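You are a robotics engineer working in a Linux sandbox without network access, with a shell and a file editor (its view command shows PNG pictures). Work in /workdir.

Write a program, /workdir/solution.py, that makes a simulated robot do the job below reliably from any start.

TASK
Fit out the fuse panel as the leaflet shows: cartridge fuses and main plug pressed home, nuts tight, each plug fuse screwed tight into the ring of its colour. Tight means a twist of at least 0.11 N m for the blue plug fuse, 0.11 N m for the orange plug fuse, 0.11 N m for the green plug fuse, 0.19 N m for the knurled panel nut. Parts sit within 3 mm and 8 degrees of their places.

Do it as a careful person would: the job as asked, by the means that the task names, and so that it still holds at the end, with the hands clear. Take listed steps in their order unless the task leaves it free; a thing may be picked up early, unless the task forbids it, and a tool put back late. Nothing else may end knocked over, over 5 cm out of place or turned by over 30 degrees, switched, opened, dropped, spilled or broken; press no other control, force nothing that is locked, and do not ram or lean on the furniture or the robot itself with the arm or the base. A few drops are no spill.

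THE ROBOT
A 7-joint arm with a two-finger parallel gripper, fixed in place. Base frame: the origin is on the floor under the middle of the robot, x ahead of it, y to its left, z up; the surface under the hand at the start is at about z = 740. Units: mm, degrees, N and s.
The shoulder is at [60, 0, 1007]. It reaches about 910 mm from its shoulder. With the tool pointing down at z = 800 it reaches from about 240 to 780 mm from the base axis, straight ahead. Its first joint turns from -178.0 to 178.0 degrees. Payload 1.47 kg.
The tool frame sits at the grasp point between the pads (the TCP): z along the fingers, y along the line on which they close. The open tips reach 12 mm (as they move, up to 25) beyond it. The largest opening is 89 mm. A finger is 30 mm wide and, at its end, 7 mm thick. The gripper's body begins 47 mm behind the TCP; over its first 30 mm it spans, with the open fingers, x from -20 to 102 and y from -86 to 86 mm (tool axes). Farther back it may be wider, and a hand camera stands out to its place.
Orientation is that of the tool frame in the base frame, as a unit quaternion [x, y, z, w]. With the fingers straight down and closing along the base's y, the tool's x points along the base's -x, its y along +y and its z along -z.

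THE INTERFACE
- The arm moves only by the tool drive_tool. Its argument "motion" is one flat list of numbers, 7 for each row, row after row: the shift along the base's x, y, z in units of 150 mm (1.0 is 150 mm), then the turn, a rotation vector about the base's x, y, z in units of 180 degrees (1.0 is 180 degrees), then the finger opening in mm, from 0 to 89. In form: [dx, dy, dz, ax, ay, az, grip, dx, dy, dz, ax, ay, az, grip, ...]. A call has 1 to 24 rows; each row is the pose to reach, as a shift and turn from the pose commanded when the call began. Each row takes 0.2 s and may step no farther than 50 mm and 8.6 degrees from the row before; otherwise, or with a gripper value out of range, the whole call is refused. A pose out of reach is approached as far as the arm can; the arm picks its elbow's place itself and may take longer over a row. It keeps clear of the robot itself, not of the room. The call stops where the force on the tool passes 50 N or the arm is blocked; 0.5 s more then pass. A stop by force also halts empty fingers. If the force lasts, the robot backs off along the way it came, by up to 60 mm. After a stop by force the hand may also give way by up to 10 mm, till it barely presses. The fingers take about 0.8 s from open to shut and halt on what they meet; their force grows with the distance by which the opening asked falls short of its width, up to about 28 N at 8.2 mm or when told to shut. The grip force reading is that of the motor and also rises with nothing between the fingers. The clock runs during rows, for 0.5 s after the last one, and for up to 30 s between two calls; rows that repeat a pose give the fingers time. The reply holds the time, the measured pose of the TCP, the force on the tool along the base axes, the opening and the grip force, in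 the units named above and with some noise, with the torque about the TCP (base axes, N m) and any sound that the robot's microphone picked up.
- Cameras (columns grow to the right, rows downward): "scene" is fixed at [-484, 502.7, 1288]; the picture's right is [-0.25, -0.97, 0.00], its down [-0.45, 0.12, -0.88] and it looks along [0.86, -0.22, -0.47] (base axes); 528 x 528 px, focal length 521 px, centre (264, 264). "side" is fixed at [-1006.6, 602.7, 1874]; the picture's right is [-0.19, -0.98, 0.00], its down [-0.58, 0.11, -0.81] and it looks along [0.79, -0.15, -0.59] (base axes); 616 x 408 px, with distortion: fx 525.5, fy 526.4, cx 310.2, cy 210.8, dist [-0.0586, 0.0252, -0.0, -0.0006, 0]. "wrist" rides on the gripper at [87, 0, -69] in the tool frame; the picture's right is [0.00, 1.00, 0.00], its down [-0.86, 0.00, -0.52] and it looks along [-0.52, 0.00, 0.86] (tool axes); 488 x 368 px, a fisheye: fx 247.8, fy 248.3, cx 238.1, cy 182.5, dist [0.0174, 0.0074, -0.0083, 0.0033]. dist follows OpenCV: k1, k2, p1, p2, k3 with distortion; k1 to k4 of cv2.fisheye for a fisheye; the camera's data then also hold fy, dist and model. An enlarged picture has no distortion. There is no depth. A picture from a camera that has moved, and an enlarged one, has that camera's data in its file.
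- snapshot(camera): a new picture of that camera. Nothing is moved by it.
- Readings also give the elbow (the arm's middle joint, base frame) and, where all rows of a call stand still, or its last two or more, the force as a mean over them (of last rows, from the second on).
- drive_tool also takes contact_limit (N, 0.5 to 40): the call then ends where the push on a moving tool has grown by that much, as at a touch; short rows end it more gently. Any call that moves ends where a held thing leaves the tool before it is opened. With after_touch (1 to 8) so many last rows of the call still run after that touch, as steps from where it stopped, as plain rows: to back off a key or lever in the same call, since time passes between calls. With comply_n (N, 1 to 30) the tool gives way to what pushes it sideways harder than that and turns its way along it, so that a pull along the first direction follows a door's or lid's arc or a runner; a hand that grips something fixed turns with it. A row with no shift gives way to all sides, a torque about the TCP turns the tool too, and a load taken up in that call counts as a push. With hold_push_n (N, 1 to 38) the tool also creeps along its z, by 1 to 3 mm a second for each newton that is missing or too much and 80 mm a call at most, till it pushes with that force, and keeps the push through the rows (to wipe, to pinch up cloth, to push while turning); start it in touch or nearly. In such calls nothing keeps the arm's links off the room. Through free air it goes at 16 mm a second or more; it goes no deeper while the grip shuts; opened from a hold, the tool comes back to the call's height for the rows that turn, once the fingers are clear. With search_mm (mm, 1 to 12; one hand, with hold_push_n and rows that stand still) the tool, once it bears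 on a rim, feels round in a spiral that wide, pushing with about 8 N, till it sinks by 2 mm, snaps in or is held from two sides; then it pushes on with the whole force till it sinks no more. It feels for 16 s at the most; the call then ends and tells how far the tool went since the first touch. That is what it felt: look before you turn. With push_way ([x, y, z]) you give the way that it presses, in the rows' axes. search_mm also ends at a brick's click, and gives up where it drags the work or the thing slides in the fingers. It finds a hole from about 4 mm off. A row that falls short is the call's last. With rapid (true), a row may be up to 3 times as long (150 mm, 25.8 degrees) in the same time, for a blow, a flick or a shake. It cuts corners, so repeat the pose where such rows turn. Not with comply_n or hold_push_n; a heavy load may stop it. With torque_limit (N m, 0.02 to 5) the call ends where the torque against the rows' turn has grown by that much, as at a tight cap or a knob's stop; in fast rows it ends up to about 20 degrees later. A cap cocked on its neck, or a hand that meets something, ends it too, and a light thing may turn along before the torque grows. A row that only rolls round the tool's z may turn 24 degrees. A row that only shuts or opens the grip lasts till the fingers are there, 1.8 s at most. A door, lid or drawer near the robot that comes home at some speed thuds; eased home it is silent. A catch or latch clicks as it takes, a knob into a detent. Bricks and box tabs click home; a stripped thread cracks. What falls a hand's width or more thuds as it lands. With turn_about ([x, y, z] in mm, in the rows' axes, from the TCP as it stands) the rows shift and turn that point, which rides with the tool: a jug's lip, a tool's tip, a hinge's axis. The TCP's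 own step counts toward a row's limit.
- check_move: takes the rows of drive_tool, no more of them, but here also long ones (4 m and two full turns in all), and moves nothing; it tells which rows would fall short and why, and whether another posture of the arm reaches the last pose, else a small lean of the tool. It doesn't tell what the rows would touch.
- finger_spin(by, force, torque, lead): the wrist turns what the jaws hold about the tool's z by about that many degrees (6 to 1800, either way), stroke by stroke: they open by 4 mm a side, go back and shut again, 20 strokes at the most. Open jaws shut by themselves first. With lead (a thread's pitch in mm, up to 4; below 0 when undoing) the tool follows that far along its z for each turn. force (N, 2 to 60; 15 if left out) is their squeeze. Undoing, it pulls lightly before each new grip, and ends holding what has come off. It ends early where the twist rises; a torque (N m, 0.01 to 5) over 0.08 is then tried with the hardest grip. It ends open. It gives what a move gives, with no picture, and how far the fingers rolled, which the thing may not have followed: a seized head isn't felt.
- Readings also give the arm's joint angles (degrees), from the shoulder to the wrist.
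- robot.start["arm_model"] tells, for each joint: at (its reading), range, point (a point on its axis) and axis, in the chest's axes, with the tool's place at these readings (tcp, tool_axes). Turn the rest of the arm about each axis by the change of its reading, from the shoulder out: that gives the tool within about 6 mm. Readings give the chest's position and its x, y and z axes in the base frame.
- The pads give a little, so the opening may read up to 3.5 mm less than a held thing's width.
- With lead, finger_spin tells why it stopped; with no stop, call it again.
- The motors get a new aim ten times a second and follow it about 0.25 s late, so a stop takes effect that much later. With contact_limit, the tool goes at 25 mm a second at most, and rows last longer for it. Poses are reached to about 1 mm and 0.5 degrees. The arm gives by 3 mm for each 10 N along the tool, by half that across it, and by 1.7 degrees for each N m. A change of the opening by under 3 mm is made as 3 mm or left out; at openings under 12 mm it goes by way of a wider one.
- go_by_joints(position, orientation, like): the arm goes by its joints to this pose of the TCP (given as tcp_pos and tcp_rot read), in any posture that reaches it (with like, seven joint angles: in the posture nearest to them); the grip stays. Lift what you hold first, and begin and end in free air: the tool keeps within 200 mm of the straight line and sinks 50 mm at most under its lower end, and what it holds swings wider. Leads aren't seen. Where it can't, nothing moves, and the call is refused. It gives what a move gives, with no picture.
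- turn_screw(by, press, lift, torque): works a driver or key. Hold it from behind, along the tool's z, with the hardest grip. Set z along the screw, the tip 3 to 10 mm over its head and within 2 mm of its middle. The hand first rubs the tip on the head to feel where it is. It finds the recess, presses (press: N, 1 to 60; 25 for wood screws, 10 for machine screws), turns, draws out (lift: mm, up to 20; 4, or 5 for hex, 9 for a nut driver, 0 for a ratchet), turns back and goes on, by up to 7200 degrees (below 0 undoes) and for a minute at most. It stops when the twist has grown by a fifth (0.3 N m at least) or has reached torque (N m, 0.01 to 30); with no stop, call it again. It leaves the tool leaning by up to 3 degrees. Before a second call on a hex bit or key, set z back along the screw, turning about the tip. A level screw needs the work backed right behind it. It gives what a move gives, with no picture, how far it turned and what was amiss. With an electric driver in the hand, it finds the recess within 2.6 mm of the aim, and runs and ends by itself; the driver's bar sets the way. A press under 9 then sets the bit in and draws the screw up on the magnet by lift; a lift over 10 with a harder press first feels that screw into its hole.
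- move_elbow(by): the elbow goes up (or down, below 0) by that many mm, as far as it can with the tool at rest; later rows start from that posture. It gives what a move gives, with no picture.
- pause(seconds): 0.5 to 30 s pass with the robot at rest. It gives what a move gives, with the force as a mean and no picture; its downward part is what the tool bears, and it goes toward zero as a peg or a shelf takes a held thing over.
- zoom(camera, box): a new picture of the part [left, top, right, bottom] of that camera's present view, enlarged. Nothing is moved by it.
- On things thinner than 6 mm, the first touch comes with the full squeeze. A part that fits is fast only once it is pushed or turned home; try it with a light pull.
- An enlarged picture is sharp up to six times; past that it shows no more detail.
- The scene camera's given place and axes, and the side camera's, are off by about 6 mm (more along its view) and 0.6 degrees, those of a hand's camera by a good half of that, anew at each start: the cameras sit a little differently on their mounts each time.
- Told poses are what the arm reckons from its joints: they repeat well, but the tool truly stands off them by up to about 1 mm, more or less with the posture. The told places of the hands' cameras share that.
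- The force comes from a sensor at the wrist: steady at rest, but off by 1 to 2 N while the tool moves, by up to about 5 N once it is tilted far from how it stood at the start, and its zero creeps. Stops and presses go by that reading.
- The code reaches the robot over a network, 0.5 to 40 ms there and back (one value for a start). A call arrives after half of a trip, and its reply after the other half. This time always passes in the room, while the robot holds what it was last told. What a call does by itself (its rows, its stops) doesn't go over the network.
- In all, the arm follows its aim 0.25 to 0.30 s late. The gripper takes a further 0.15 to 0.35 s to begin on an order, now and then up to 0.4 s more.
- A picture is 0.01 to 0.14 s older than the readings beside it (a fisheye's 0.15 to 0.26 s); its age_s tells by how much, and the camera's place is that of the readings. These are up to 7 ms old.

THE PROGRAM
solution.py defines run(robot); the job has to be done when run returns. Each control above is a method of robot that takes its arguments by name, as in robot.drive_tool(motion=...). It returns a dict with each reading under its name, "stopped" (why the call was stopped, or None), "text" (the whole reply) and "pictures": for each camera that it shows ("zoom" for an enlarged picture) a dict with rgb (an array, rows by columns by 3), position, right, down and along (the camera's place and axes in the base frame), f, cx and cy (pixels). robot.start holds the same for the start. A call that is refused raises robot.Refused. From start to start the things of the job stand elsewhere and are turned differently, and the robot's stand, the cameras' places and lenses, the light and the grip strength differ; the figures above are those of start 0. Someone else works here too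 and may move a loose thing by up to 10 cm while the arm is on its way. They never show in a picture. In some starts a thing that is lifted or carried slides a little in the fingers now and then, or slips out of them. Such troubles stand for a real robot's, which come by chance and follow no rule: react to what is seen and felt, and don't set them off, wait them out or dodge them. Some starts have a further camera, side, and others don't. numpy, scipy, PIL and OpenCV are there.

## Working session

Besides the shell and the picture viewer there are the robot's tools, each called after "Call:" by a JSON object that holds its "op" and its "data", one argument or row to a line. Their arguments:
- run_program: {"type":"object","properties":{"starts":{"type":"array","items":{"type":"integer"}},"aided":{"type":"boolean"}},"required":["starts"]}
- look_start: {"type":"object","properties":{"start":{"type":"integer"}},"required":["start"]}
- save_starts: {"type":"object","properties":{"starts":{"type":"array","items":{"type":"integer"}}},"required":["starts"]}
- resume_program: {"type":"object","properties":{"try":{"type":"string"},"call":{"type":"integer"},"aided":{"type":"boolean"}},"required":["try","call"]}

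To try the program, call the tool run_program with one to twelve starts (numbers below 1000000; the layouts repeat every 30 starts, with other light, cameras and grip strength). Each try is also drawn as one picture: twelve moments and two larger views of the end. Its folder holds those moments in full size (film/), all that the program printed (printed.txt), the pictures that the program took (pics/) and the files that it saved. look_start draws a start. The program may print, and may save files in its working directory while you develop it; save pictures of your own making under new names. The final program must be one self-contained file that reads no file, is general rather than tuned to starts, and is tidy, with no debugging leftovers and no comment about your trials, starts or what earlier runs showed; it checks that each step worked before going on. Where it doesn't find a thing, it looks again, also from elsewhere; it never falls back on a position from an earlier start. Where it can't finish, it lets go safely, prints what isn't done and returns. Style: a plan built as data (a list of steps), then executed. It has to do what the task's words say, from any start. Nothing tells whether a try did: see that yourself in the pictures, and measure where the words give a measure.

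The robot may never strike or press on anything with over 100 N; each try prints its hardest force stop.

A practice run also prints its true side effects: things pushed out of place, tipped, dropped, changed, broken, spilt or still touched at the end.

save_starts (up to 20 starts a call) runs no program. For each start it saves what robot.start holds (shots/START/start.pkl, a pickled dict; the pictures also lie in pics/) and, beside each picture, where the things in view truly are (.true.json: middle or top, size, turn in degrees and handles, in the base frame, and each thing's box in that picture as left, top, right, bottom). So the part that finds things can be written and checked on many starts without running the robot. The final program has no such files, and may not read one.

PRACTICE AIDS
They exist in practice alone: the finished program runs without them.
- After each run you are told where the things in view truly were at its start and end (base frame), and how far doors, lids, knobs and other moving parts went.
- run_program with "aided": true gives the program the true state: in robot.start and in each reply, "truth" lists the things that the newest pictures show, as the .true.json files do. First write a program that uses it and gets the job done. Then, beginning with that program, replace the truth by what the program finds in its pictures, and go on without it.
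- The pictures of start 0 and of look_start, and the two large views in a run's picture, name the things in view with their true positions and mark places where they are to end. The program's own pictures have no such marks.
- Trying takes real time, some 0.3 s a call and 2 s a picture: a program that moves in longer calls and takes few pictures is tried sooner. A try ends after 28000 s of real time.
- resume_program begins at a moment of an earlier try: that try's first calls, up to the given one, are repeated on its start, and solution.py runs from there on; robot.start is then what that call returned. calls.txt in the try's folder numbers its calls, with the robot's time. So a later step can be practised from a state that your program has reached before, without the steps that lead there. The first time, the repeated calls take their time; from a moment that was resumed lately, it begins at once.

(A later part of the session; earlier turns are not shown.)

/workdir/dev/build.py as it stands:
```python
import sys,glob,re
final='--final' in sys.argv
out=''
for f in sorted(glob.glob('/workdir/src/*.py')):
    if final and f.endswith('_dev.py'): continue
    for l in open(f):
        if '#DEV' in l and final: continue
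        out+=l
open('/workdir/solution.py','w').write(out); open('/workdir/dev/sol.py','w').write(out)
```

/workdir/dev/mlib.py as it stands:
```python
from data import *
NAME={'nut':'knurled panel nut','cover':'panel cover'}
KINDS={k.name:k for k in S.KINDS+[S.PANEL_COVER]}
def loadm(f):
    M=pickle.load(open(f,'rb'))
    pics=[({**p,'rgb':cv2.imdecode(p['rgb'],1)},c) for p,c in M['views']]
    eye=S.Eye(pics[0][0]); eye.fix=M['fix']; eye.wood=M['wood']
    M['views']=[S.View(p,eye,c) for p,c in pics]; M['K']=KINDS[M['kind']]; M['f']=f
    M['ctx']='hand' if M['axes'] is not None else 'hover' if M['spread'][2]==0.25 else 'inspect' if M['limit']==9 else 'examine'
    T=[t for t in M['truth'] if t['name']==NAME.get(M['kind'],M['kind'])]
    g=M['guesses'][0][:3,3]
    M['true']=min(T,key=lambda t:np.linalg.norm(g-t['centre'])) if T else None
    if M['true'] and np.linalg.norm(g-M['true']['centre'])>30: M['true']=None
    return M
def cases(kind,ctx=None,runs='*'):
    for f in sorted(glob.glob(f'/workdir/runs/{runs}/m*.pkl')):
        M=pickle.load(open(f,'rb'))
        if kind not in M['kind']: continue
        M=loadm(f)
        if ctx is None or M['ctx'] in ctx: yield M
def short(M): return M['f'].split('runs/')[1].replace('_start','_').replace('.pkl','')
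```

```bash
cd /workdir; cat src/d_parts.py; python3 dev/build.py; cat dev/dr.sh
```

```text
# ---------------------------------------------------------------- parts

@dataclass(frozen=True, eq=False)
class Grip:
    """A way to hold a part: the tool's pose in the part's frame."""
    tool: np.ndarray
    width: float
    cost: float


def grips(anchor, width, pitches, depths, slides=(0, -7, 7), natural=0, cost=0.0):
    """Grips that close along the y of an anchor in the part, pitched about that line."""
    made = []
    for pitch, depth, slide in itertools.product(pitches, depths, slides):
        tool = anchor @ spin(y=pitch) @ DOWN @ shift(slide, 0, depth - tip_reach(width))
        lean = abs(pitch - natural)
        oddness = 8 * (lean > 5) + 0.3 * lean + 2 * abs(depth - depths[0]) + 1.5 * abs(slide)
        made.append(Grip(tool, width, cost + oddness))
    return made


def attitudes(tilts, spins=(0,)):
    """Ways to lie on the bench: each tilt toward all sides, with these turns about the own axis."""
    return [spin(z=heading) @ spin(x=tilt) @ spin(z=own) for tilt in tilts for own in spins
            for heading in range(0, 360, 360 if tilt in (0, 180) else 24)]


@dataclass(frozen=True, eq=False)
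class Kind:
    name: str
    shape: list
    marks: list  # sets of (look, radius) by which it shows from afar
    usual: list  # attitudes to try first
    others: list
    twins: list  # turns that leave it as it was
    grips: list
    stature: float  # how high it stands on the bench
    lean: float  # how far the tool may lean as it puts the part in
    rests: list  # tilts at which it stays put when set down, the best first
    entry: float  # how far above its seat it first meets the panel
    inside: float  # how far above its seat it is sure to have found its way in
    push: float = 0.0  # the force that it takes to get there
    round: bool = True

    @cached_property
    def points(self):
        return np.vstack([points for _, points in self.shape])

    @cached_property
    def radius(self):
        return np.linalg.norm(self.points, axis=1).max()

    @cached_property
    def holds(self):
        return np.array([grip.tool for grip in self.grips])

    @cached_property
    def widths(self):
        return np.array([grip.width for grip in self.grips])

    @cached_property
    def cloud(self):
        return np.vstack([scatter(points, 6 if self.radius < 50 else 12) for _, points in self.shape])

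    def resting(self, tilt):
        """The poses in which it lies at this tilt on a floor through the origin."""
        lift = -carry(spin(x=tilt), self.points)[:, 2].min()
        return shift(z=lift) @ spin(x=tilt) @ np.array(self.twins)

    def tidy(self, pose):
        """The same pose; a round part is spun so that its x axis is level."""
        if not self.round or abs(pose[2, 2]) > 0.9999:
            return pose
        level = unit(np.cross(UP, pose[:3, 2]))
        return frame(pose[:3, 3], np.c_[level, np.cross(pose[:3, 2], level), pose[:3, 2]])

    def nearest(self, pose, seat):
        """The pose on the seat that takes the least turning from this one."""
        twins = [seat @ twin for twin in self.twins]
        goal = max(twins, key=lambda twin: np.sum(twin[:3, :3] * pose[:3, :3]))
        if self.round:
            return frame(seat[:3, 3], (swing(pose[:3, 2], goal[:3, 2]) @ pose)[:3, :3])
        return goal

    def miss(self, pose, seat):
        """How far the part is off its seat: sideways, upward, and in degrees."""
        goal = self.nearest(pose, seat)
        off = pose[:3, 3] - goal[:3, 3]
        return np.hypot(*off[:2]), off[2], np.linalg.norm(turn_between(goal, pose))


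ALL_ROUND = [spin(z=turn) for turn in range(0, 360, 15)]
ANY_PITCH = range(-170, 181, 10)
PAD_CORNERS = (-11.5, 11.5)

CARTRIDGE_FUSE = Kind(
    'cartridge fuse', CARTRIDGE, marks=[[('red', 10), ('brass', 24)]],
    usual=attitudes([90])[:8], others=attitudes([0, 35, 65]),
    twins=[flip @ twin for flip in (np.eye(4), DOWN) for twin in ALL_ROUND],
    grips=(grips(shift(), 13.7, range(10, 171, 10), (2.5, 4), natural=90)
           + grips(spin(x=90), 50.6, [0], (2, -2), range(-15, 16, 5), cost=30)
           + [grip for along in range(-20, 21, 5) for grip in
              grips(shift(z=along), 13.7, range(30, 91, 10), (3,), (0, 11), natural=90, cost=10 + abs(along) / 2)]),
    stature=20, lean=6, rests=[90], entry=9.5, inside=7.7)
PANEL_COVER = Kind(
    'cover', COVER, marks=[], usual=[], others=[], twins=[np.eye(4)],
    grips=[grip for turn, width, cost in ((90, 10, 0), (270, 10, 0), (0, 42.5, 60), (180, 42.5, 60))
           for grip in grips(shift(HANDLE_X, 0, 13) @ spin(z=turn), width, [0], (8,), (0,), cost=cost)],
    stature=22, lean=9, rests=[0], entry=12, inside=4, round=False)
PANEL_NUT = Kind(
    'nut', NUT, marks=[[('steel', 11), ('foreign', 12)], [('shine', 11)]],
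    usual=attitudes([0]), others=attitudes([20, 45, 70, 90, 120, 150, 180]), twins=ALL_ROUND,
    grips=(grips(shift(z=2.5), 23.7, ANY_PITCH, (5.5, 3.5, 1.5))
           + grips(shift(z=2.5), 23.7, (-140, -50, -40, 40, 50, 140), (1.5,), PAD_CORNERS, cost=10)),
    stature=15, lean=45, rests=[0, 90, 104], entry=8.8, inside=8)
PLUG_FUSES = {colour: Kind(
    f'{colour} plug fuse', plug_fuse(colour), marks=[[(colour, 16)]],
    usual=attitudes([0]), others=attitudes([25, 55, 80, 110, 145, 180]), twins=ALL_ROUND,
    grips=(grips(shift(z=11), 32.9, ANY_PITCH, (5, 3))
           + grips(shift(z=11), 32.9, (-140, 140), (3,), PAD_CORNERS, cost=10)),
    stature=36, lean=51, rests=[0, 80, 105], entry=19, inside=10) for colour in COLOURS}
PLUG = Kind(
    'main plug', MAIN_PLUG, marks=[[('ruddy', 21), ('black', 21)], [('black', 20)]],
    usual=attitudes([0], range(0, 180, 20)), others=attitudes([38, 125]) + attitudes([38, 75, 125, 180], (45, 90, 135)),
    twins=[np.eye(4), spin(z=180)],
    grips=(grips(shift(z=13), 11.8, [0], (7,))
           + grips(shift(z=14), 11.8, [-20, -10, 10, 20], (3.5,), cost=4)
           + [grip for turn in range(0, 180, 15) for grip in
              grips(shift(z=-2) @ spin(z=turn), 42.6, ANY_PITCH, (4,), cost=25)]),
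    stature=44, lean=35, rests=[38, 125], entry=13.5, inside=9.5, push=9, round=False)
KINDS = [CARTRIDGE_FUSE, PLUG, *PLUG_FUSES.values(), PANEL_NUT]


def pushes():
    """Ways for the shut fingertips to push a cartridge that lies along x onward: (tool, cost, longest way).

    They bear on the top of its rear end with a slope, or else flat on its middle.
    """
    for slope, roll, yaw, x, y in itertools.product((0, 8, 16), (-15, 0, 15), range(0, 360, 90),
                                                    range(-14, 15, 2), np.arange(-6, 6.1, 1.5)):
        touch = shift(-25 if slope else 0) @ spin(x=roll) @ shift(z=7) @ spin(y=-slope) @ spin(z=yaw)
        overhang = min(15 - abs(x), 7 - abs(y), 4)
        yield touch @ DOWN @ shift(x, y, -tip_reach(0)), 60 / overhang + 600 / (slope + 5) + abs(roll), 100


def rolls():
    """The same for rolling it toward y, under fingertips that go twice as far as it does."""
    for along, yaw, lead in itertools.product((-18, -9, 0, 9, 18), (90, 270), range(-8, 13, 2)):
        yield shift(along, -lead, 7 + tip_reach(0)) @ spin(z=yaw) @ DOWN, 20 + abs(along), 14 + lead
#!/bin/bash
for d in /workdir/runs/$1*; do echo "## $(basename $d)"; awk '/draw out/{print; p=0; next} /grip cost/{g=$0; next} /hover|>> /{if(g!="" && g!~/cost inf/ && $0~/hover/) print g; g=""} {print}' $d/log.txt | grep -E "DROP|examine|draw out|grip cost|touched|drawn|>> |set down|in hand|left the tool" | awk '/TEST DROP|>> [^d]/{p=1} />> done/{p=0; print} p' | awk '/examine/{e=$0; next} {if(e!=""){print e; e=""} print}' | sed -e 's#/[0-9]* # #' -e 's/  */ /g' -e 's/np.float64//g; s/array//g; s/cartridge fuse//g; s/\(\.[0-9]\)[0-9]*/\1/g; s/ posture.*//' | grep -v "test drop" | cut -c1-${2:-130}; done
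```

Call:
{"op": "run_program", "data": {
  "starts": [32,33,34],
  "aided": true
}}

```text
start 32: the program ran to its end; ended at 350 s after 185 calls; force stops 0; side effects: none; picture: runs/023_start32/film.png
truly, at the start (base frame, mm): panel cover middle [378.0, 267.0, 751.0], turned -38.0 degrees; cartridge fuse middle [248.0, 489.0, 761.0], turned -45.0 degrees; cartridge fuse middle [282.0, 523.0, 761.0], turned -45.0 degrees; knurled panel nut middle [189.0, 362.0, 747.0], turned 38.0 degrees; knurled panel nut middle [169.0, 566.0, 747.0], turned -173.0 degrees; blue plug fuse middle [701.0, 87.0, 758.0], turned -140.0 degrees; orange plug fuse middle [751.0, 128.0, 758.0], turned -14.0 degrees; green plug fuse middle [567.0, 78.0, 758.0], turned -114.0 degrees; blue plug fuse middle [712.0, 227.0, 758.0], turned -20.0 degrees; main plug middle [485.0, 610.0, 762.0], turned -119.0 degrees; fuse panel middle [499.0, 385.0, 763.0], turned -45.0 degrees; fuse parts board middle [269.0, 509.0, 752.0], turned -45.0 degrees
truly, at the end (base frame, mm): panel cover middle [378.0, 267.0, 751.0], turned -38.0 degrees; cartridge fuse middle [249.0, 489.0, 761.0], turned -45.0 degrees; cartridge fuse middle [468.0, 495.0, 754.0], turned -45.0 degrees; knurled panel nut middle [189.0, 362.0, 747.0], turned 38.0 degrees; knurled panel nut middle [169.0, 566.0, 747.0], turned -173.0 degrees; blue plug fuse middle [701.0, 87.0, 758.0], turned -140.0 degrees; orange plug fuse middle [751.0, 128.0, 758.0], turned -14.0 degrees; green plug fuse middle [567.0, 78.0, 758.0], turned -114.0 degrees; blue plug fuse middle [712.0, 227.0, 758.0], turned -20.0 degrees; main plug middle [485.0, 610.0, 762.0], turned -119.0 degrees; fuse panel middle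 [499.0, 385.0, 763.0], turned -45.0 degrees; fuse parts board middle [269.0, 509.0, 752.0], turned -45.0 degrees; drilled fuse block middle [622.0, 156.0, 751.0], turned -45.0 degrees; fuse panel leaflet middle [741.0, 478.0, 873.0], turned -57.0 degrees
truly, parts that move: green mailer right inner wall turns from 90 (shut) to 0 (open) degrees: -0 at the start, -0 to -0 on the way, -0 at the end; green mailer right wall top turns from 90 (shut) to 0 (open) degrees: -0 at the start, -0 to -0 on the way, -0 at the end; green mailer right outer wall turns from 90 (shut) to 0 (open) degrees: -0 at the start, -0 to -0 on the way, -0 at the end; green mailer right front ear turns from 90 (shut) to 0 (open) degrees: -0 at the start, -0 to -0 on the way, -0 at the end; green mailer right back ear turns from 90 (shut) to 0 (open) degrees: 0 at the start, 0 to 0 on the way, 0 at the end; green mailer right lid wing turns from 90 (shut) to 0 (open) degrees: 0 at the start, 0 to 0 on the way, 0 at the end
cartridge fuse 1: test drop
cartridge fuse 1: the cartridge fuse cannot be gripped where it lies
cartridge fuse 1: the cartridge fuse cannot be gripped where it lies
cartridge fuse 1: the cartridge fuse cannot be gripped where it lies
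cartridge fuse 1: the cartridge fuse cannot be gripped where it lies
not done: cartridge fuse 1

start 33: the program ran to its end; ended at 354 s after 181 calls; force stops 0; side effects: none; picture: runs/023_start33/film.png
truly, at the start (base frame, mm): panel cover middle [379.0, 184.0, 751.0], turned -45.0 degrees; cartridge fuse middle [242.0, 435.0, 761.0], turned -45.0 degrees; cartridge fuse middle [276.0, 469.0, 761.0], turned -45.0 degrees; knurled panel nut middle [339.0, 618.0, 747.0], turned 3.0 degrees; knurled panel nut middle [193.0, 285.0, 747.0], turned -112.0 degrees; blue plug fuse middle [663.0, -14.0, 758.0], turned 12.0 degrees; orange plug fuse middle [748.0, 137.0, 758.0], turned 97.0 degrees; green plug fuse middle [594.0, -37.0, 758.0], turned 38.0 degrees; blue plug fuse middle [700.0, 181.0, 758.0], turned -36.0 degrees; main plug middle [240.0, 543.0, 762.0], turned 164.0 degrees; fuse parts board middle [263.0, 456.0, 752.0], turned -45.0 degrees; fuse panel middle [499.0, 315.0, 763.0], turned -45.0 degrees; fuse panel leaflet middle [670.0, 483.0, 873.0], turned -46.0 degrees
truly, at the end (base frame, mm): panel cover middle [379.0, 184.0, 751.0], turned -45.0 degrees; cartridge fuse middle [242.0, 435.0, 761.0], turned -45.0 degrees; cartridge fuse middle [392.0, 343.0, 754.0], turned -48.0 degrees; knurled panel nut middle [339.0, 618.0, 747.0], turned 3.0 degrees; knurled panel nut middle [193.0, 285.0, 747.0], turned -112.0 degrees; blue plug fuse middle [663.0, -14.0, 758.0], turned 12.0 degrees; orange plug fuse middle [748.0, 137.0, 758.0], turned 97.0 degrees; green plug fuse middle [594.0, -37.0, 758.0], turned 38.0 degrees; blue plug fuse middle [700.0, 181.0, 758.0], turned -36.0 degrees; main plug middle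 [240.0, 543.0, 762.0], turned 164.0 degrees; fuse panel middle [499.0, 315.0, 763.0], turned -45.0 degrees; fuse parts board middle [263.0, 456.0, 752.0], turned -45.0 degrees; drilled fuse block middle [622.0, 85.0, 751.0], turned -45.0 degrees; fuse panel leaflet middle [670.0, 483.0, 873.0], turned -46.0 degrees
truly, parts that move: green mailer right inner wall turns from 90 (shut) to 0 (open) degrees: -0 at the start, -0 to -0 on the way, -0 at the end; green mailer right wall top turns from 90 (shut) to 0 (open) degrees: -0 at the start, -0 to -0 on the way, -0 at the end; green mailer right outer wall turns from 90 (shut) to 0 (open) degrees: -0 at the start, -0 to -0 on the way, -0 at the end; green mailer right front ear turns from 90 (shut) to 0 (open) degrees: -0 at the start, -0 to -0 on the way, -0 at the end; green mailer right back ear turns from 90 (shut) to 0 (open) degrees: 0 at the start, 0 to 0 on the way, 0 at the end
cartridge fuse 1: test drop
cartridge fuse 1: the cartridge fuse cannot be gripped where it lies
cartridge fuse 1: the cartridge fuse cannot be gripped where it lies
cartridge fuse 1: the cartridge fuse cannot be gripped where it lies
cartridge fuse 1: the cartridge fuse cannot be gripped where it lies
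not done: cartridge fuse 1

start 34: the program ran to its end; ended at 326 s after 185 calls; force stops 0; side effects: none; picture: runs/023_start34/film.png
truly, at the start (base frame, mm): panel cover middle [368.0, 256.0, 751.0], turned -45.0 degrees; cartridge fuse middle [242.0, 467.0, 761.0], turned -41.0 degrees; cartridge fuse middle [273.0, 503.0, 761.0], turned -41.0 degrees; knurled panel nut middle [70.0, 532.0, 747.0], turned -42.0 degrees; knurled panel nut middle [198.0, 621.0, 747.0], turned -99.0 degrees; blue plug fuse middle [499.0, 90.0, 758.0], turned -87.0 degrees; orange plug fuse middle [727.0, 106.0, 758.0], turned 19.0 degrees; green plug fuse middle [562.0, 43.0, 758.0], turned -175.0 degrees; blue plug fuse middle [752.0, 213.0, 758.0], turned 71.0 degrees; main plug middle [332.0, 671.0, 762.0], turned -139.0 degrees; drilled fuse block middle [622.0, 156.0, 751.0], turned -45.0 degrees
truly, at the end (base frame, mm): panel cover middle [368.0, 256.0, 751.0], turned -45.0 degrees; cartridge fuse middle [448.0, 472.0, 763.0], turned -45.0 degrees; cartridge fuse middle [273.0, 503.0, 761.0], turned -41.0 degrees; knurled panel nut middle [70.0, 532.0, 747.0], turned -42.0 degrees; knurled panel nut middle [198.0, 621.0, 747.0], turned -99.0 degrees; blue plug fuse middle [499.0, 90.0, 758.0], turned -87.0 degrees; orange plug fuse middle [727.0, 106.0, 758.0], turned 19.0 degrees; green plug fuse middle [562.0, 43.0, 758.0], turned -175.0 degrees; blue plug fuse middle [752.0, 213.0, 758.0], turned 71.0 degrees; main plug middle [332.0, 671.0, 762.0], turned -139.0 degrees; fuse panel middle [499.0, 385.0, 763.0], turned -45.0 degrees; fuse parts board middle [261.0, 489.0, 752.0], turned -41.0 degrees; drilled fuse block middle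 [622.0, 156.0, 751.0], turned -45.0 degrees; fuse panel leaflet middle [641.0, 563.0, 873.0], turned -59.0 degrees
truly, parts that move: green mailer right inner wall turns from 90 (shut) to 0 (open) degrees: -0 at the start, -0 to -0 on the way, -0 at the end; green mailer right wall top turns from 90 (shut) to 0 (open) degrees: -0 at the start, -0 to -0 on the way, -0 at the end; green mailer right outer wall turns from 90 (shut) to 0 (open) degrees: -0 at the start, -0 to -0 on the way, -0 at the end; green mailer right front ear turns from 90 (shut) to 0 (open) degrees: -0 at the start, -0 to -0 on the way, -0 at the end; green mailer right back ear turns from 90 (shut) to 0 (open) degrees: 0 at the start, 0 to 0 on the way, 0 at the end
cartridge fuse 1: test drop
cartridge fuse 1: the cartridge fuse cannot be gripped where it lies
cartridge fuse 1: the cartridge fuse cannot be gripped where it lies
done: cartridge fuse 1
```

```bash
cd /workdir; bash dev/dr.sh 023 170
```

```text
## 023_start32
88 TEST DROP at [-114.5 52.9 51.9] tilt 89.8 err [173.4 -18.5 30.9] t8
133 examine  0.6 at [-115. 54. 14.4] tilt 89.8 err [-0.3 0.7 0.3] t17
133 draw out 328.5 [-106.0 54.0 14.3] [ 0.2 0.2 -0.9] [ 0.9 -0.0 0.2] [10.1 -3. 37.8]
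153 touched [-0.0 0.4 0.5]
156 drawn [-1.5 -0.9 0.3] [-1.5 0.7 2.9]
157 >>  1: the  cannot be gripped where it lies
202 examine  0.5 at [-108. 55.2 15.1] tilt 90.2 err [-0.2 1.6 1. ] t11
202 draw out 382.1 [-63.0 55.2 15.0] [ 0.1 0. -0.9] [-0.0 1. 0. ] [-14. 17.7 34.6]
217 touched [ -0.2 0.0 -11.8]
218 >>  1: the  cannot be gripped where it lies
261 examine  0.6 at [-106.4 54.8 13.9] tilt 90.1 err [ 0.3 0.4 -0.2] t11
261 draw out 369.5 [-61.4 54.8 13.8] [ 0.2 0.0 -0.9] [-0.9 -0.0 -0.2] [-8.1 6. 37.8]
280 touched [-0.1 0.7 0.1 ]
285 drawn [-0.0 -0.2 0.7 ] [-1.6 0.2 2.4]
286 >>  1: the  cannot be gripped where it lies
326 examine  0.6 at [-98.5 55.8 14.1] tilt 90.0 err [0.5 0.2 0. ] t11
326 draw out 325.6 [-59.5 55.8 14.0] [ 0.2 0. -0.9] [-0. 1. 0.] [-6. 19.1 37.8]
342 touched [ -0.2 0.0 -13.9]
343 >>  1: the  cannot be gripped where it lies
350 >> not done:  1
## 023_start33
88 TEST DROP at [-117.4 -51.7 52.3] tilt 89.8 err [ 102.6 -107.6 31.5] t8
135 examine  0.8 at [-117. -51.4 14. ] tilt 89.9 err [-0.2 -0.1 0.2] t17
135 draw out 208.0 [-68.9 -51.4 14.0] [ 0.2 -0.0 -0.9] [ 0.9 -0.1 0.2] [ 8.1 3. 37.8]
157 touched [ 0.1 -0.1 0.8 ]
162 drawn [-0.5 -0.3 2.3] [0.3 0.8 1.4]
163 >>  1: the  cannot be gripped where it lies
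206 examine  0.9 at [-95.7 -54.6 13.9] tilt 90.0 err [-0.5 0.4 0.1] t34
206 draw out 179.7 [-62.6 -54.5 13.9] [ 0.1 -0.0 -0.9] [0.0 1. 0. ] [ 8. 20.7 34.6]
225 touched [ 0.4 -0.3 -13.2]
226 >>  1: the  cannot be gripped where it lies
268 examine  0.9 at [-96.3 -54.7 14.1] tilt 90.0 err [-0.6 0.5 0.3] t34
268 draw out 178.8 [-69.3 -54.7 14.1 ] [ 0.2 -0.0 -0.9] [0.0 1. 0. ] [ 8. 17.6 37.8]
287 touched [ 0.2 -0.1 -13.2]
288 >>  1: the  cannot be gripped where it lies
328 examine  0.9 at [-96. -54.8 13.8] tilt 90.0 err [-0.6 0.3 0. ] t34
328 draw out 171.0 [-68.9 -54.8 13.8] [ 0.2 -0.0 -0.9] [0.0 1. 0. ] [ 8. 22.1 37.8]
346 touched [ -0.0 -0.5 -14.6]
348 >>  1: the  cannot be gripped where it lies
354 >> not done:  1
## 023_start34
90 TEST DROP at [-43.4 -50.2 51.3] tilt 90.1 err [ 159.8 -121.8 30.6] t8
135 examine  0.7 at [-43. -51.3 13.8] tilt 90.2 err [0.1 0.3 0.1] t47
135 draw out 897.8 [-19.0 -51.2 13.8 ] [ 0. 0. -1.] [-0.2 0.9 0. ] [-8. -1.5 31.2]
158 touched [ 0.3 -0.1 -0.0]
162 drawn [ 0.5 -0.6 0.2] [-1.5 1.1 3.9]
163 >>  1: the  cannot be gripped where it lies
203 examine  0.8 at [-32.3 -50.8 14.1] tilt 90.3 err [ 0.3 -0.2 0.4] t61
203 draw out 834.0 [-20.3 -50.7 14.1] [ 0.1 0.0 -0.9] [-0.1 0.9 0. ] [-12. 19.2 34.6]
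226 touched [ 0.2 -0.2 0.4]
228 drawn [ 1.4 -1.2 0.4] [-1.7 1.4 3.7]
229 >>  1: the  cannot be gripped where it lies
270 examine  0.8 at [-26.8 -49.2 13.8] tilt 90.3 err [0. 0.3 0.1] t56
270 grip cost 247.5 onward 1.5 width 50.6 gap 5 pitch 90.0
288 in hand  0.9 [-0.0 0.2 -0.0 0.1 0. 0.3] held [-15.0 0.1 20.7] at [-96.4 26. 56.4] tilt 90.1 err [ 0.8 0.7 -0.3] t41
320 >> done:  1
```

```bash
cd /workdir; cat src/e_motion.py; cat src/b_shapes.py
```

```text
# ---------------------------------------------------------------- the arm

SHOULDER = np.array([60.0, 0.0, 1007.0])
LONGEST_STRETCH, MOST_ROLL, MOST_LEAN = 648.0, 170.0, 52.0
GIVE = np.array([0.22, 0.22, 0.55])  # mm for each newton


def outward(points):
    return unit((points - SHOULDER) * (1, 1, 0))


def posture(tools):
    """How far the wrist is from the shoulder, the last joint's angle, and the tool's lean: in all and sideways."""
    at, x, z = tools[..., :3, 3], tools[..., :3, 0], tools[..., :3, 2]
    ahead = outward(at)
    across = unit(ahead - z * np.sum(ahead * z, axis=-1, keepdims=True))
    stretch = np.linalg.norm(at - 247 * z - 76 * across - SHOULDER, axis=-1)
    roll = np.degrees(np.arctan2(np.sum(np.cross(across, x) * z, axis=-1), np.sum(across * x, axis=-1)))
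    return stretch, roll, angle(z, -UP), np.abs(angle(z, np.cross(UP, ahead)) - 90)


def strain(tools):
    """How awkward these poses are for the arm; infinite if they are beyond it."""
    stretch, roll, lean, sideways = posture(tools)
    cost = (0.2 * lean + sideways * (0.15 + ramp(stretch, 560, 640)) + 15 * ramp(np.abs(roll), 140, MOST_ROLL)
            + 30 * ramp(stretch, 590, LONGEST_STRETCH) ** 2 + 30 * ramp(stretch, 330, 220))
    able = (stretch < LONGEST_STRETCH) & (stretch > 210) & (lean < MOST_LEAN) & (np.abs(roll) + sideways < MOST_ROLL)
    return np.where(able, cost, np.inf)


def within_reach(tool):
    """The pose, drawn in toward the robot if the arm would be fully stretched."""
    while posture(tool)[0] > LONGEST_STRETCH - 4 and np.hypot(*(tool[:3, 3] - SHOULDER)[:2]) > 300:
        tool = shift(*-outward(tool[:3, 3])) @ tool
    return tool


def plumb(tool):
    """The same pose with the fingers straight down."""
    return turned(tool, swing(tool[:3, 2], -UP))


def stance(tool):
    """A pose as its place, its lean (a rotation vector) and its roll from the way the arm points."""
    lean = swing(-UP, tool[:3, 2])
    yaw = bearing(lean[:3, :3].T @ tool[:3, 0])
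    return np.r_[tool[:3, 3], turn_between(np.eye(4), lean)[:2], wrap(bearing(outward(tool[:3, 3])) - yaw)]


def from_stance(values):
    at, lean, roll = values[:3], values[3:5], values[5]
    return shift(*at) @ spin(*lean) @ spin(z=bearing(outward(at)) - roll) @ DOWN


def glide(stances, stride=36.0):
    """Rows through these stances, with a short halt at each."""
    rows = []
    for start, end in zip(stances, stances[1:]):
        way = end - start
        swept = abs(wrap(bearing(outward(end[:3])) - bearing(outward(start[:3]))) - way[5])
        count = int(np.ceil(max(np.linalg.norm(way[:3]) / stride, np.hypot(swept, np.hypot(*way[3:5])) / 7.2)))
        if count:
            rows += [from_stance(start + way * min(1, row / count)) for row in range(1, count + 2)]
    return rows or [from_stance(stances[-1])]


def line(start, end, stride):
    """Rows straight from one pose to another."""
    way, turn = end[:3, 3] - start[:3, 3], turn_between(start, end)
    count = max(1, int(np.ceil(max(np.linalg.norm(way) / stride, np.linalg.norm(turn) / 7))))
    return [shift(*way * row / count) @ turned(start, spin(*turn * row / count)) for row in range(1, count + 1)]


class Arm:
    """Drives the tool, and keeps the pose last asked for (aim) beside the one last read (pose)."""

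    def __init__(self, robot):
        self.robot, self.opening, self.snaps = robot, min(89.0, robot.start['width']), 0
        self.note(robot.start)
        self.aim = self.pose

    def note(self, reply):
        self.reply = reply
        self.pose = frame(reply['tcp_pos'], Rotation.from_quat(reply['tcp_rot']).as_matrix())
        self.force, self.twist = np.array(reply['contact_force']), reply['moment'][2]
        self.width, self.joints = reply['width'], reply['joint angles']
        self.snaps += 'snap' in reply['text'].partition('heard:')[2].partition('\n')[0]

    @property
    def holding(self):
        return self.opening == 0 and self.width > 4

    @property
    def stance(self):
        """The stance of the aim, with the roll on the side where the last joint is."""
        values = stance(self.aim)
        values[5] = self.joints[6] + wrap(values[5] - self.joints[6])
        return values

    def call(self, control, **arguments):
        try:
            return getattr(self.robot, control)(**arguments)
        except self.robot.Refused as refusal:
            raise Trouble(f'{control} was refused: {refusal}') from refusal

    def drive(self, poses, **limits):
        """Runs through the poses, in as many calls as it takes. False if it was stopped on the way."""
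        poses = list(poses)
        while poses:
            rows, swept, last = [], 0.0, self.aim
            while poses and len(rows) < 24 and swept < 155:
                swept += np.linalg.norm(turn_between(last, poses[0]))
                last = poses.pop(0)
                rows.append([*(last[:3, 3] - self.aim[:3, 3]) / 150, *turn_between(self.aim, last) / 180, self.opening])
            self.note(self.call('drive_tool', motion=[float(value) for row in rows for value in row], **limits))
            trace(self, rows, last, limits)  #DEV
            if self.reply['stopped'] or 'out of reach' in self.reply['text']:
                self.aim = self.pose
                return False
            self.aim = last
        return True

    def rest(self, rows=2):
        self.drive([self.aim] * rows)

    def fingers(self, opening):
        opening = float(np.clip(opening, 0, 89))
        if opening != self.opening:
            self.opening = opening
            self.rest(1)

    def reach(self, goal, stride=30.0, **limits):
        """Goes straight to a pose, making up for the little by which the arm now stands off its aim."""
        lag = np.clip(self.aim[:3, 3] - self.pose[:3, 3], -2, 2)
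        aim = shift(*lag) @ turned(goal, spin(*np.clip(turn_between(self.pose, self.aim), -1, 1) * 0.5))
        return self.drive(line(self.aim, aim, stride), **limits)

    def bear(self, force, unloaded):
        """Pushes straight down, step by step, up to this force; then eases off where it is."""
        for _ in range(16):
            missing = (0, 0, force + 1) - (self.force - unloaded)
            if missing[2] < 1.5:
                break
            step = np.clip(-missing * GIVE, (-2, -2, -4.5), (2, 2, 0))
            if not self.drive(line(self.aim, shift(*step) @ self.aim, 3)):
                break
        reached = self.pose
        self.drive(line(self.aim, reached, 8))
        return reached

    def mean_twist(self, readings=6):
        twists = []
        for _ in range(readings):
            self.rest(1)
            twists.append(self.twist)
        return np.mean(twists)

    @property
    def askew(self):
        """How far the first joint points past the wrist."""
        return abs(wrap(self.joints[0] - bearing(outward(carry(self.pose, (0, 0, -247))))))

    def raise_elbow(self):
        if self.askew > 25:
            self.note(self.call('move_elbow', by=300))
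            self.aim = self.pose
            trace(self, [], self.aim, 'elbow')  #DEV

    def unwind(self):
        """Takes the plain posture, with the elbow over the line from shoulder to hand. For free air only."""
        like = [bearing(outward(self.aim[:3, 3])), 0, 0, 110, 0, 80, stance(self.aim)[5]]
        log('unwind', self.joints)  #DEV
        with suppress(Trouble):
            self.note(self.call('go_by_joints', position=self.aim[:3, 3].tolist(), like=[float(v) for v in like],
                                orientation=Rotation.from_matrix(self.aim[:3, :3]).as_quat().tolist()))
            self.aim = self.pose
            trace(self, [], self.aim, 'unwind')  #DEV


class Camera:
    """The camera on the hand."""

    def __init__(self, arm):
        self.arm = arm
        picture = arm.reply['pictures']['wrist']
        self.eye, self.calibrated = Eye(picture), False
        self.first = self.view(picture)
        self.mount = inverse(arm.pose) @ self.first.told

    def view(self, picture):
        hand = [carry(self.arm.pose, solid) for solid in finger_solids(self.arm.width) + [PALM]]
        return View(picture, self.eye, hand)

    def snapshot(self):
        return self.view(self.arm.call('snapshot', camera='wrist')['pictures']['wrist'])

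    def close_up(self, point, radius):
        """A picture of what lies within this radius of the point."""
        local = carry(inverse(self.arm.pose @ self.mount), point)
        half = max(30.0, self.first.focal[0] * radius / np.linalg.norm(local))
        if half > 170:
            return self.snapshot()
        size = np.array(self.first.size[::-1])
        middle = np.clip(self.first.project(carry(self.first.told, local), told=True), half, size - half)
        box = [int(round(edge)) for edge in (*middle - half, *middle + half)]
        return self.view(self.arm.call('zoom', camera='wrist', box=box)['pictures']['zoom'])

    def aimed_at(self, point, tool, distance):
        """The tool's pose, turned as given, in which the camera looks at the point from this far."""
        camera = tool[:3, :3] @ self.mount[:3]
        return frame(point - distance * camera[:, 2] - camera[:, 3], tool[:3, :3])


class Terrain:
    """A map of how high things stand, to tell how much room the hand has."""

    STEP, CORNER, SIZE = 1.5, np.array([-720.0, -480.0]), (660, 860)

    def __init__(self, ground, solids, loose=()):
        self.to_map = np.diag([1 / self.STEP, 1 / self.STEP, 1, 1]) @ shift(*-self.CORNER) @ inverse(ground)
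        self.bare = firm = self.heights(solids)
        crowded = np.maximum(firm, self.heights(loose))
        self.tight, self.wide, self.close, self.easy = (
            cv2.dilate(heights, cv2.getStructuringElement(cv2.MORPH_ELLIPSE, (size, size)))
            for heights, size in ((firm, 3), (firm, 15), (crowded, 3), (crowded, 9)))

    def heights(self, solids):
        heights = np.zeros(self.SIZE, np.float32)
        for solid in sorted((carry(self.to_map, solid) for solid in solids), key=lambda solid: solid[:, 2].max()):
            outline = cv2.convexHull(np.round(solid[:, :2] * 16).astype(np.int32))
            cv2.fillConvexPoly(heights, outline, float(solid[:, 2].max()), shift=4)
        return heights

    def above(self, heights, poses, points):
        """For each pose, how far the lowest of these points, carried by it, is above the map."""
        maps = (self.to_map @ np.reshape(poses, (-1, 4, 4))).astype(np.float32)
        x, y, z = np.moveaxis(maps[:, :3, :3] @ points.T.astype(np.float32) + maps[:, :3, 3:], 1, 0)
        rows, columns = (np.clip(v + 0.5, 0, size - 1).astype(int) for v, size in zip((y, x), self.SIZE))
        return (z - heights[rows, columns]).min(axis=1)

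    def rest_point(self, point, kind):
        """About where the middle of a loose part is, if it lies at this place."""
        floor = point[2] - self.above(self.tight, shift(*point), np.zeros((1, 3)))[0]
        return np.r_[point[:2], min(floor, BENCH + COVER_TOP) + kind.stature / 2]

    def room(self, tools, opening, under_pads):
        pads, rest = hand_cloud(round(opening))
        return np.minimum(self.above(under_pads, tools, pads), self.above(self.wide, tools, rest) - 5)

    def crowding(self, tools, width, gap):
        """The cost of holding something this wide at these poses, and of coming and going with the gap open."""
        if not len(tools):
            return np.zeros(0)
        firm = self.tight if gap > 5 else self.bare
        room = np.min([self.room(tools, width, firm),
                       *[self.room(tools @ shift(z=-back), width + gap, firm) for back in (0, 12, 30, 55)]], 0)
        hand = np.vstack(hand_cloud(round(width + gap)))
        brushes = [self.above(heights, tools, hand) < 0.8 for heights in (self.easy, self.close)]
        return np.where(room > 0.8, 12 * ramp(room, 3.5, 0.8) + np.dot((15, 45), brushes), np.inf)


BARE_FLOOR = Terrain(np.eye(4), [])


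# ---------------------------------------------------------------- shapes
# A shape is a list of convex pieces (look, corner points), painted in this order.

def lathe(*profile, at=(0, 0), sides=32):
    """A body of revolution through these (radius, height) pairs."""
    turn = np.arange(sides) * 2 * np.pi / sides
    return np.vstack([np.c_[at[0] + r * np.cos(turn), at[1] + r * np.sin(turn), np.full(sides, z)]
                      for r, z in profile])


def slab(xs, ys, zs, corner=0.0):
    """A box between these bounds, its upright edges rounded by `corner`."""
    if not corner:
        return np.array(list(itertools.product(xs, ys, zs)), float)
    centres = itertools.product((xs[0] + corner, xs[1] - corner), (ys[0] + corner, ys[1] - corner))
    return np.vstack([lathe(*[(corner, z) for z in zs], at=c, sides=12) for c in centres])


def scatter(solid, spacing):
    """Points all over a convex solid, about this far apart."""
    corners = solid[np.unique(np.round(solid / spacing * 1.5), axis=0, return_index=True)[1]]
    shares = np.linspace(0, 1, int(np.ptp(solid, axis=0).max() / spacing * 1.5) + 2)[:, None, None, None]
    points = np.vstack([corners, (corners + shares * (corners[:, None] - corners)).reshape(-1, 3)])
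    kept = np.unique(np.round(points / spacing), axis=0, return_index=True)[1]
    return np.vstack([corners, points[kept[kept >= len(corners)]]])


def moved(shape, pose, plain=False):
    return [(None if plain else look, carry(pose, points)) for look, points in shape]


def standing_on(look, shape, margin):
    """The shape with a rim of its surroundings."""
    points = np.vstack([points for _, points in shape])
    low, high = points.min(0) - margin, points.max(0) + margin
    return [(look, slab((low[0], high[0]), (low[1], high[1]), (0,)))] + shape


SOCKETS = [(35, 32), (90, 32), (35, -32), (90, -32)]
STUDS = [(-137, 0), (137, 0)]
CLIPS = [(-96.6, 26.1), (-96.6, -26.1)]
MAIN_SOCKET = (-45, 0)
CLEARING = (-20, 35)  # where the floor of the case has the most room, on either side
RIM, SOCKET_TOP, COVER_TOP, STUD_TOP = 34.0, 36.0, 37.0, 45.5

PANEL_CASE = [
    ('grey', slab((-151.7, 151.7), (-65.8, 65.8), (0, RIM), 6)),
    ('dark', slab((-149.5, 149.5), (-63.2, 63.2), (RIM - 0.3,), 3)),
    ('light', slab((11, 114.2), (-57.9, 57.9), (4, 15))),
    *[('copper', carry(shift(x, y) @ spin(z=turn), np.vstack([slab((14, 29), (-10.1, 10.1), (10, 15)),
                                                              slab((17, 29), (-10.1, 10.1), (25.5,))])))
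      for x, y in CLIPS for turn in (0, 180)],
    *[(None, lathe((18.7, 15), (18.7, SOCKET_TOP), at=at)) for at in SOCKETS],
    (None, lathe((22, 10), (22, SOCKET_TOP), at=MAIN_SOCKET)),
]
PANEL_TOPS = [
    *[piece for at in SOCKETS for piece in (('light', lathe((18.9, SOCKET_TOP), at=at)),
                                            ('dark', lathe((13.4, SOCKET_TOP - 1), at=at)))],
    (None, lathe((22, SOCKET_TOP), at=MAIN_SOCKET)),
    *[('dark', lathe((3.1, SOCKET_TOP + 0.6), at=(MAIN_SOCKET[0], y))) for y in (-11, 11)],
    *[(None, lathe((radius, RIM - 1), (radius, top), at=at))
      for at in STUDS for radius, top in ((6, RIM), (3.2, STUD_TOP))],
]
PANEL = PANEL_CASE + PANEL_TOPS
PANEL_SOLIDS = [
    slab((-152, 152), (-66, 66), (0, 7)),
    slab((-130, -63), (-41, 41), (0, 10)),
    *[slab((-152, 152), (63 * side, 68 * side), (0, RIM)) for side in (-1, 1)],
    *[slab((149 * side, 154 * side), (-66, 66), (0, RIM)) for side in (-1, 1)],
    *[points for _, points in PANEL[2:]],
]

COVER_PLATE = [
    ('grey', slab((-152.1, 152.1), (-66.1, 66.1), (0, 3), 6)),
    ('light', slab((-130.3, -73.3), (20, 56.2), (3,))),
    *[piece for at in SOCKETS for piece in (('ring', lathe((25.9, 3), at=at)), (None, lathe((21.5, 3), at=at)))],
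    (None, lathe((23.5, 3), at=MAIN_SOCKET)),
]
HANDLE_X = -3.5
COVER_HANDLE = [('black', slab((HANDLE_X - 4.8, HANDLE_X + 4.8), (-21.5, 21.5), (3, 22.5)))]
COVER = COVER_PLATE + COVER_HANDLE

CARTRIDGE = [
    ('brass', lathe((6.6, -25.3), (7, -24.7), (7, -13.3))),
    ('red', lathe((6.6, -13.3), (6.6, 13.3))),
    ('brass', lathe((7, 13.3), (7, 24.7), (6.6, 25.3))),
]
NUT = [
    ('dark', lathe((3.3, -7.3))),
    ('steel', lathe((7.5, -7.3), (7.5, -2.3))),
    ('steel', lathe((12.2, -2.3), (12.2, 6), (11.9, 7.3))),
    ('polish', lathe((12.05, 6.5))),
    ('dark', lathe((3.35, 6.4))),
]
MAIN_PLUG = [
    *[('copper', lathe((2, -22), (3, -21), (3, -7), at=(x, 0), sides=12)) for x in (-11, 11)],
    ('black', lathe((21.25, -7), (21.25, 0.8), (19.75, 2.3))),
    ('ruddy', np.vstack([slab((-18.8, 18.8), (-5.9, 5.9), (3.3, 20.5), 2),
                         slab((-17.3, 17.3), (-4.4, 4.4), (22.2,), 1)])),
]


def plug_fuse(colour):
    return [('brass', lathe((4.5, -18), (9.8, -15), (12.9, -12), (12.9, 3.8))),
            (colour, lathe((16.3, 3.8), (16.3, 16.5), (15.1, 18))),
            ('label', lathe((9.6, 18.3)))]


BOARD = [
    ('pine', slab((-58, 58), (-125, 125), (0, 8))),
    (None, slab((-31, 31), (61, 121), (0, 24))),
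    *[('dark', lathe((3.5, 24), at=(0, y))) for y in (80, 102)],
    *[(None, slab(xs, (y - 10, y + 10), (0, 14))) for y in (18.5, -29) for xs in ((-24, -15), (15, 24))],
]
BOARD_SIGN = [(None, slab((-50, 50), (-70, 60), (0,))),
              *[piece for y in (18.5, -29) for piece in moved(CARTRIDGE, shift(0, y, 21) @ spin(y=90))]]
BLOCK = [
    ('pine', slab((-58, 58), (-62, 62), (0, 22))),
    *[('dark', lathe((13.5, 22), at=at)) for at in itertools.product((-30, 30), (-32, 32))],
]
CARTON = [('navy', slab((-42.5, 42.5), (-20, 20), (0, 19))), ('light', slab((-37, 37), (-14, 14), (19,)))]
LEAFLET = [('label', np.vstack([slab((-210, 210), (0,), (0,)), slab((-210, 210), (134,), (265,))]))]
LEAFLET_FOOT = [('grey', slab((-207, 207), (0, 16), (0,))), ('wood', slab((-230, 230), (-18, -2), (0,)))]
LEAFLET_BODY = np.vstack([LEAFLET[0][1], slab((-210, 210), (193,), (0,))])
LEAFLET_SOLIDS = [slab((-212, 212), (y - 2, 195), (2 * y + 10,)) for y in range(0, 135, 5)]


def tip_reach(opening):
    """How far the fingertips stand beyond the TCP."""
    return np.sqrt(55 ** 2 - (opening / 2 - 9.03) ** 2) - 30.04


def finger_solids(opening):
    inner, tip = opening / 2, tip_reach(opening)
    knee_y, knee_z = 55 + 0.35 * opening, -45 - 0.28 * opening
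    end = slab((-15, 15), (inner, inner + 7), (tip, tip - 8))
    blade = slab((-15, 15), (inner, inner + 13.5), (tip - 8, tip - 38))
    link = np.vstack([slab((-13, 13), (inner + 2, inner + 18), (tip - 40,)),
                      slab((-13, 13), (knee_y,), (knee_z - 8, knee_z + 8)),
                      slab((-13, 13), (15,), (-70,))])
    return [solid * (1, side, 1) for solid in (end, blade, link) for side in (-1, 1)]


PALM = np.vstack([slab((-23, 23), (-51, 51), (-47,)), slab((-27, 27), (-51, 51), (-75,))])
HAND_SOLIDS = [
    np.vstack([slab((-23, 23), (-51, 51), (-47,)), slab((-37, 37), (-51, 51), (-152,))]),
    slab((-57, -34), (-18, 18), (-122, -83)),
    slab((30, 110), (-14, 14), (-102, -64)),
    slab((-50, 50), (-52, 52), (-300, -170)),
]


@cache
def hand_cloud(opening):
    """Points on the two pads, and on the rest of the hand."""
    fingers = finger_solids(opening)
    return (np.vstack([scatter(solid, 6) for solid in fingers[:4]]),
            np.vstack([scatter(solid, 22) for solid in fingers[4:] + HAND_SOLIDS]))
```

```bash
cd /workdir; cat dev/h11.py; cat dev/ed.py
```

```text
from mlib import *
from z1 import ZOO,pose_of
K=S.CARTRIDGE_FUSE
class A: stance=np.zeros(6)
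for run in sys.argv[1:]:
    d=f'/workdir/runs/{run}'
    views,Kp=loadkeep(sorted(glob.glob(d+'/k*_survey.pkl'))[0]); [v.cover.pop() for v in views]
    h=S.Fitter.__new__(S.Fitter); h.arm=A(); h.bad_grips=[]; h.bench=b=S.Bench(Kp['panel']); b.map_room(views); b.map_things(views)
    T=b.terrain(); on=h.prospects(K,b.panel@S.PLAN[0].seat,T).min(0); R=b.panel[:3,:3].T
    for k,(c,dr) in ZOO.items():
        pose=K.tidy(b.panel@pose_of(c,dr)); t0=time.time(); s=k
        for n in range(4):
            c,tool,w,g=h.choose_grip(K,pose,on,T)
            if np.isfinite(c): s+=f' grip {c:.0f} w{w} g{g}'; break
            st=list(h.strokes(pose,on,T))
            if not st: s+=' none'; break
            c,first,last,place=min(st,key=lambda e:e[0])
            s+=f" ->{S.carry(S.inverse(b.panel),place)[:2].round()} c{c:.0f} z{np.degrees(R@first[:3,2])[:2].round()} {'L' if abs((R@first[:3,0])[0])>.7 else 'X'}"
            pose=S.frame(place,pose[:3,:3])
        print(s,'t%.0f'%(time.time()-t0))
def sub(p,*pairs):
    import glob
    p=glob.glob(f'/workdir/src/{p}_*.py')[0] if len(p)==1 else p
    s=open(p).read()
    for a,b in zip(pairs[::2],pairs[1::2]):
        if '...' in a and a not in s:
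            h,t=a.split('...',1); i=s.index(h); j=s.index(t,i+len(h))+len(t); s=s[:i]+b+s[j:]
        else:
            assert s.count(a)==1,(p,s.count(a),a); s=s.replace(a,b)
    open(p,'w').write(s)
```

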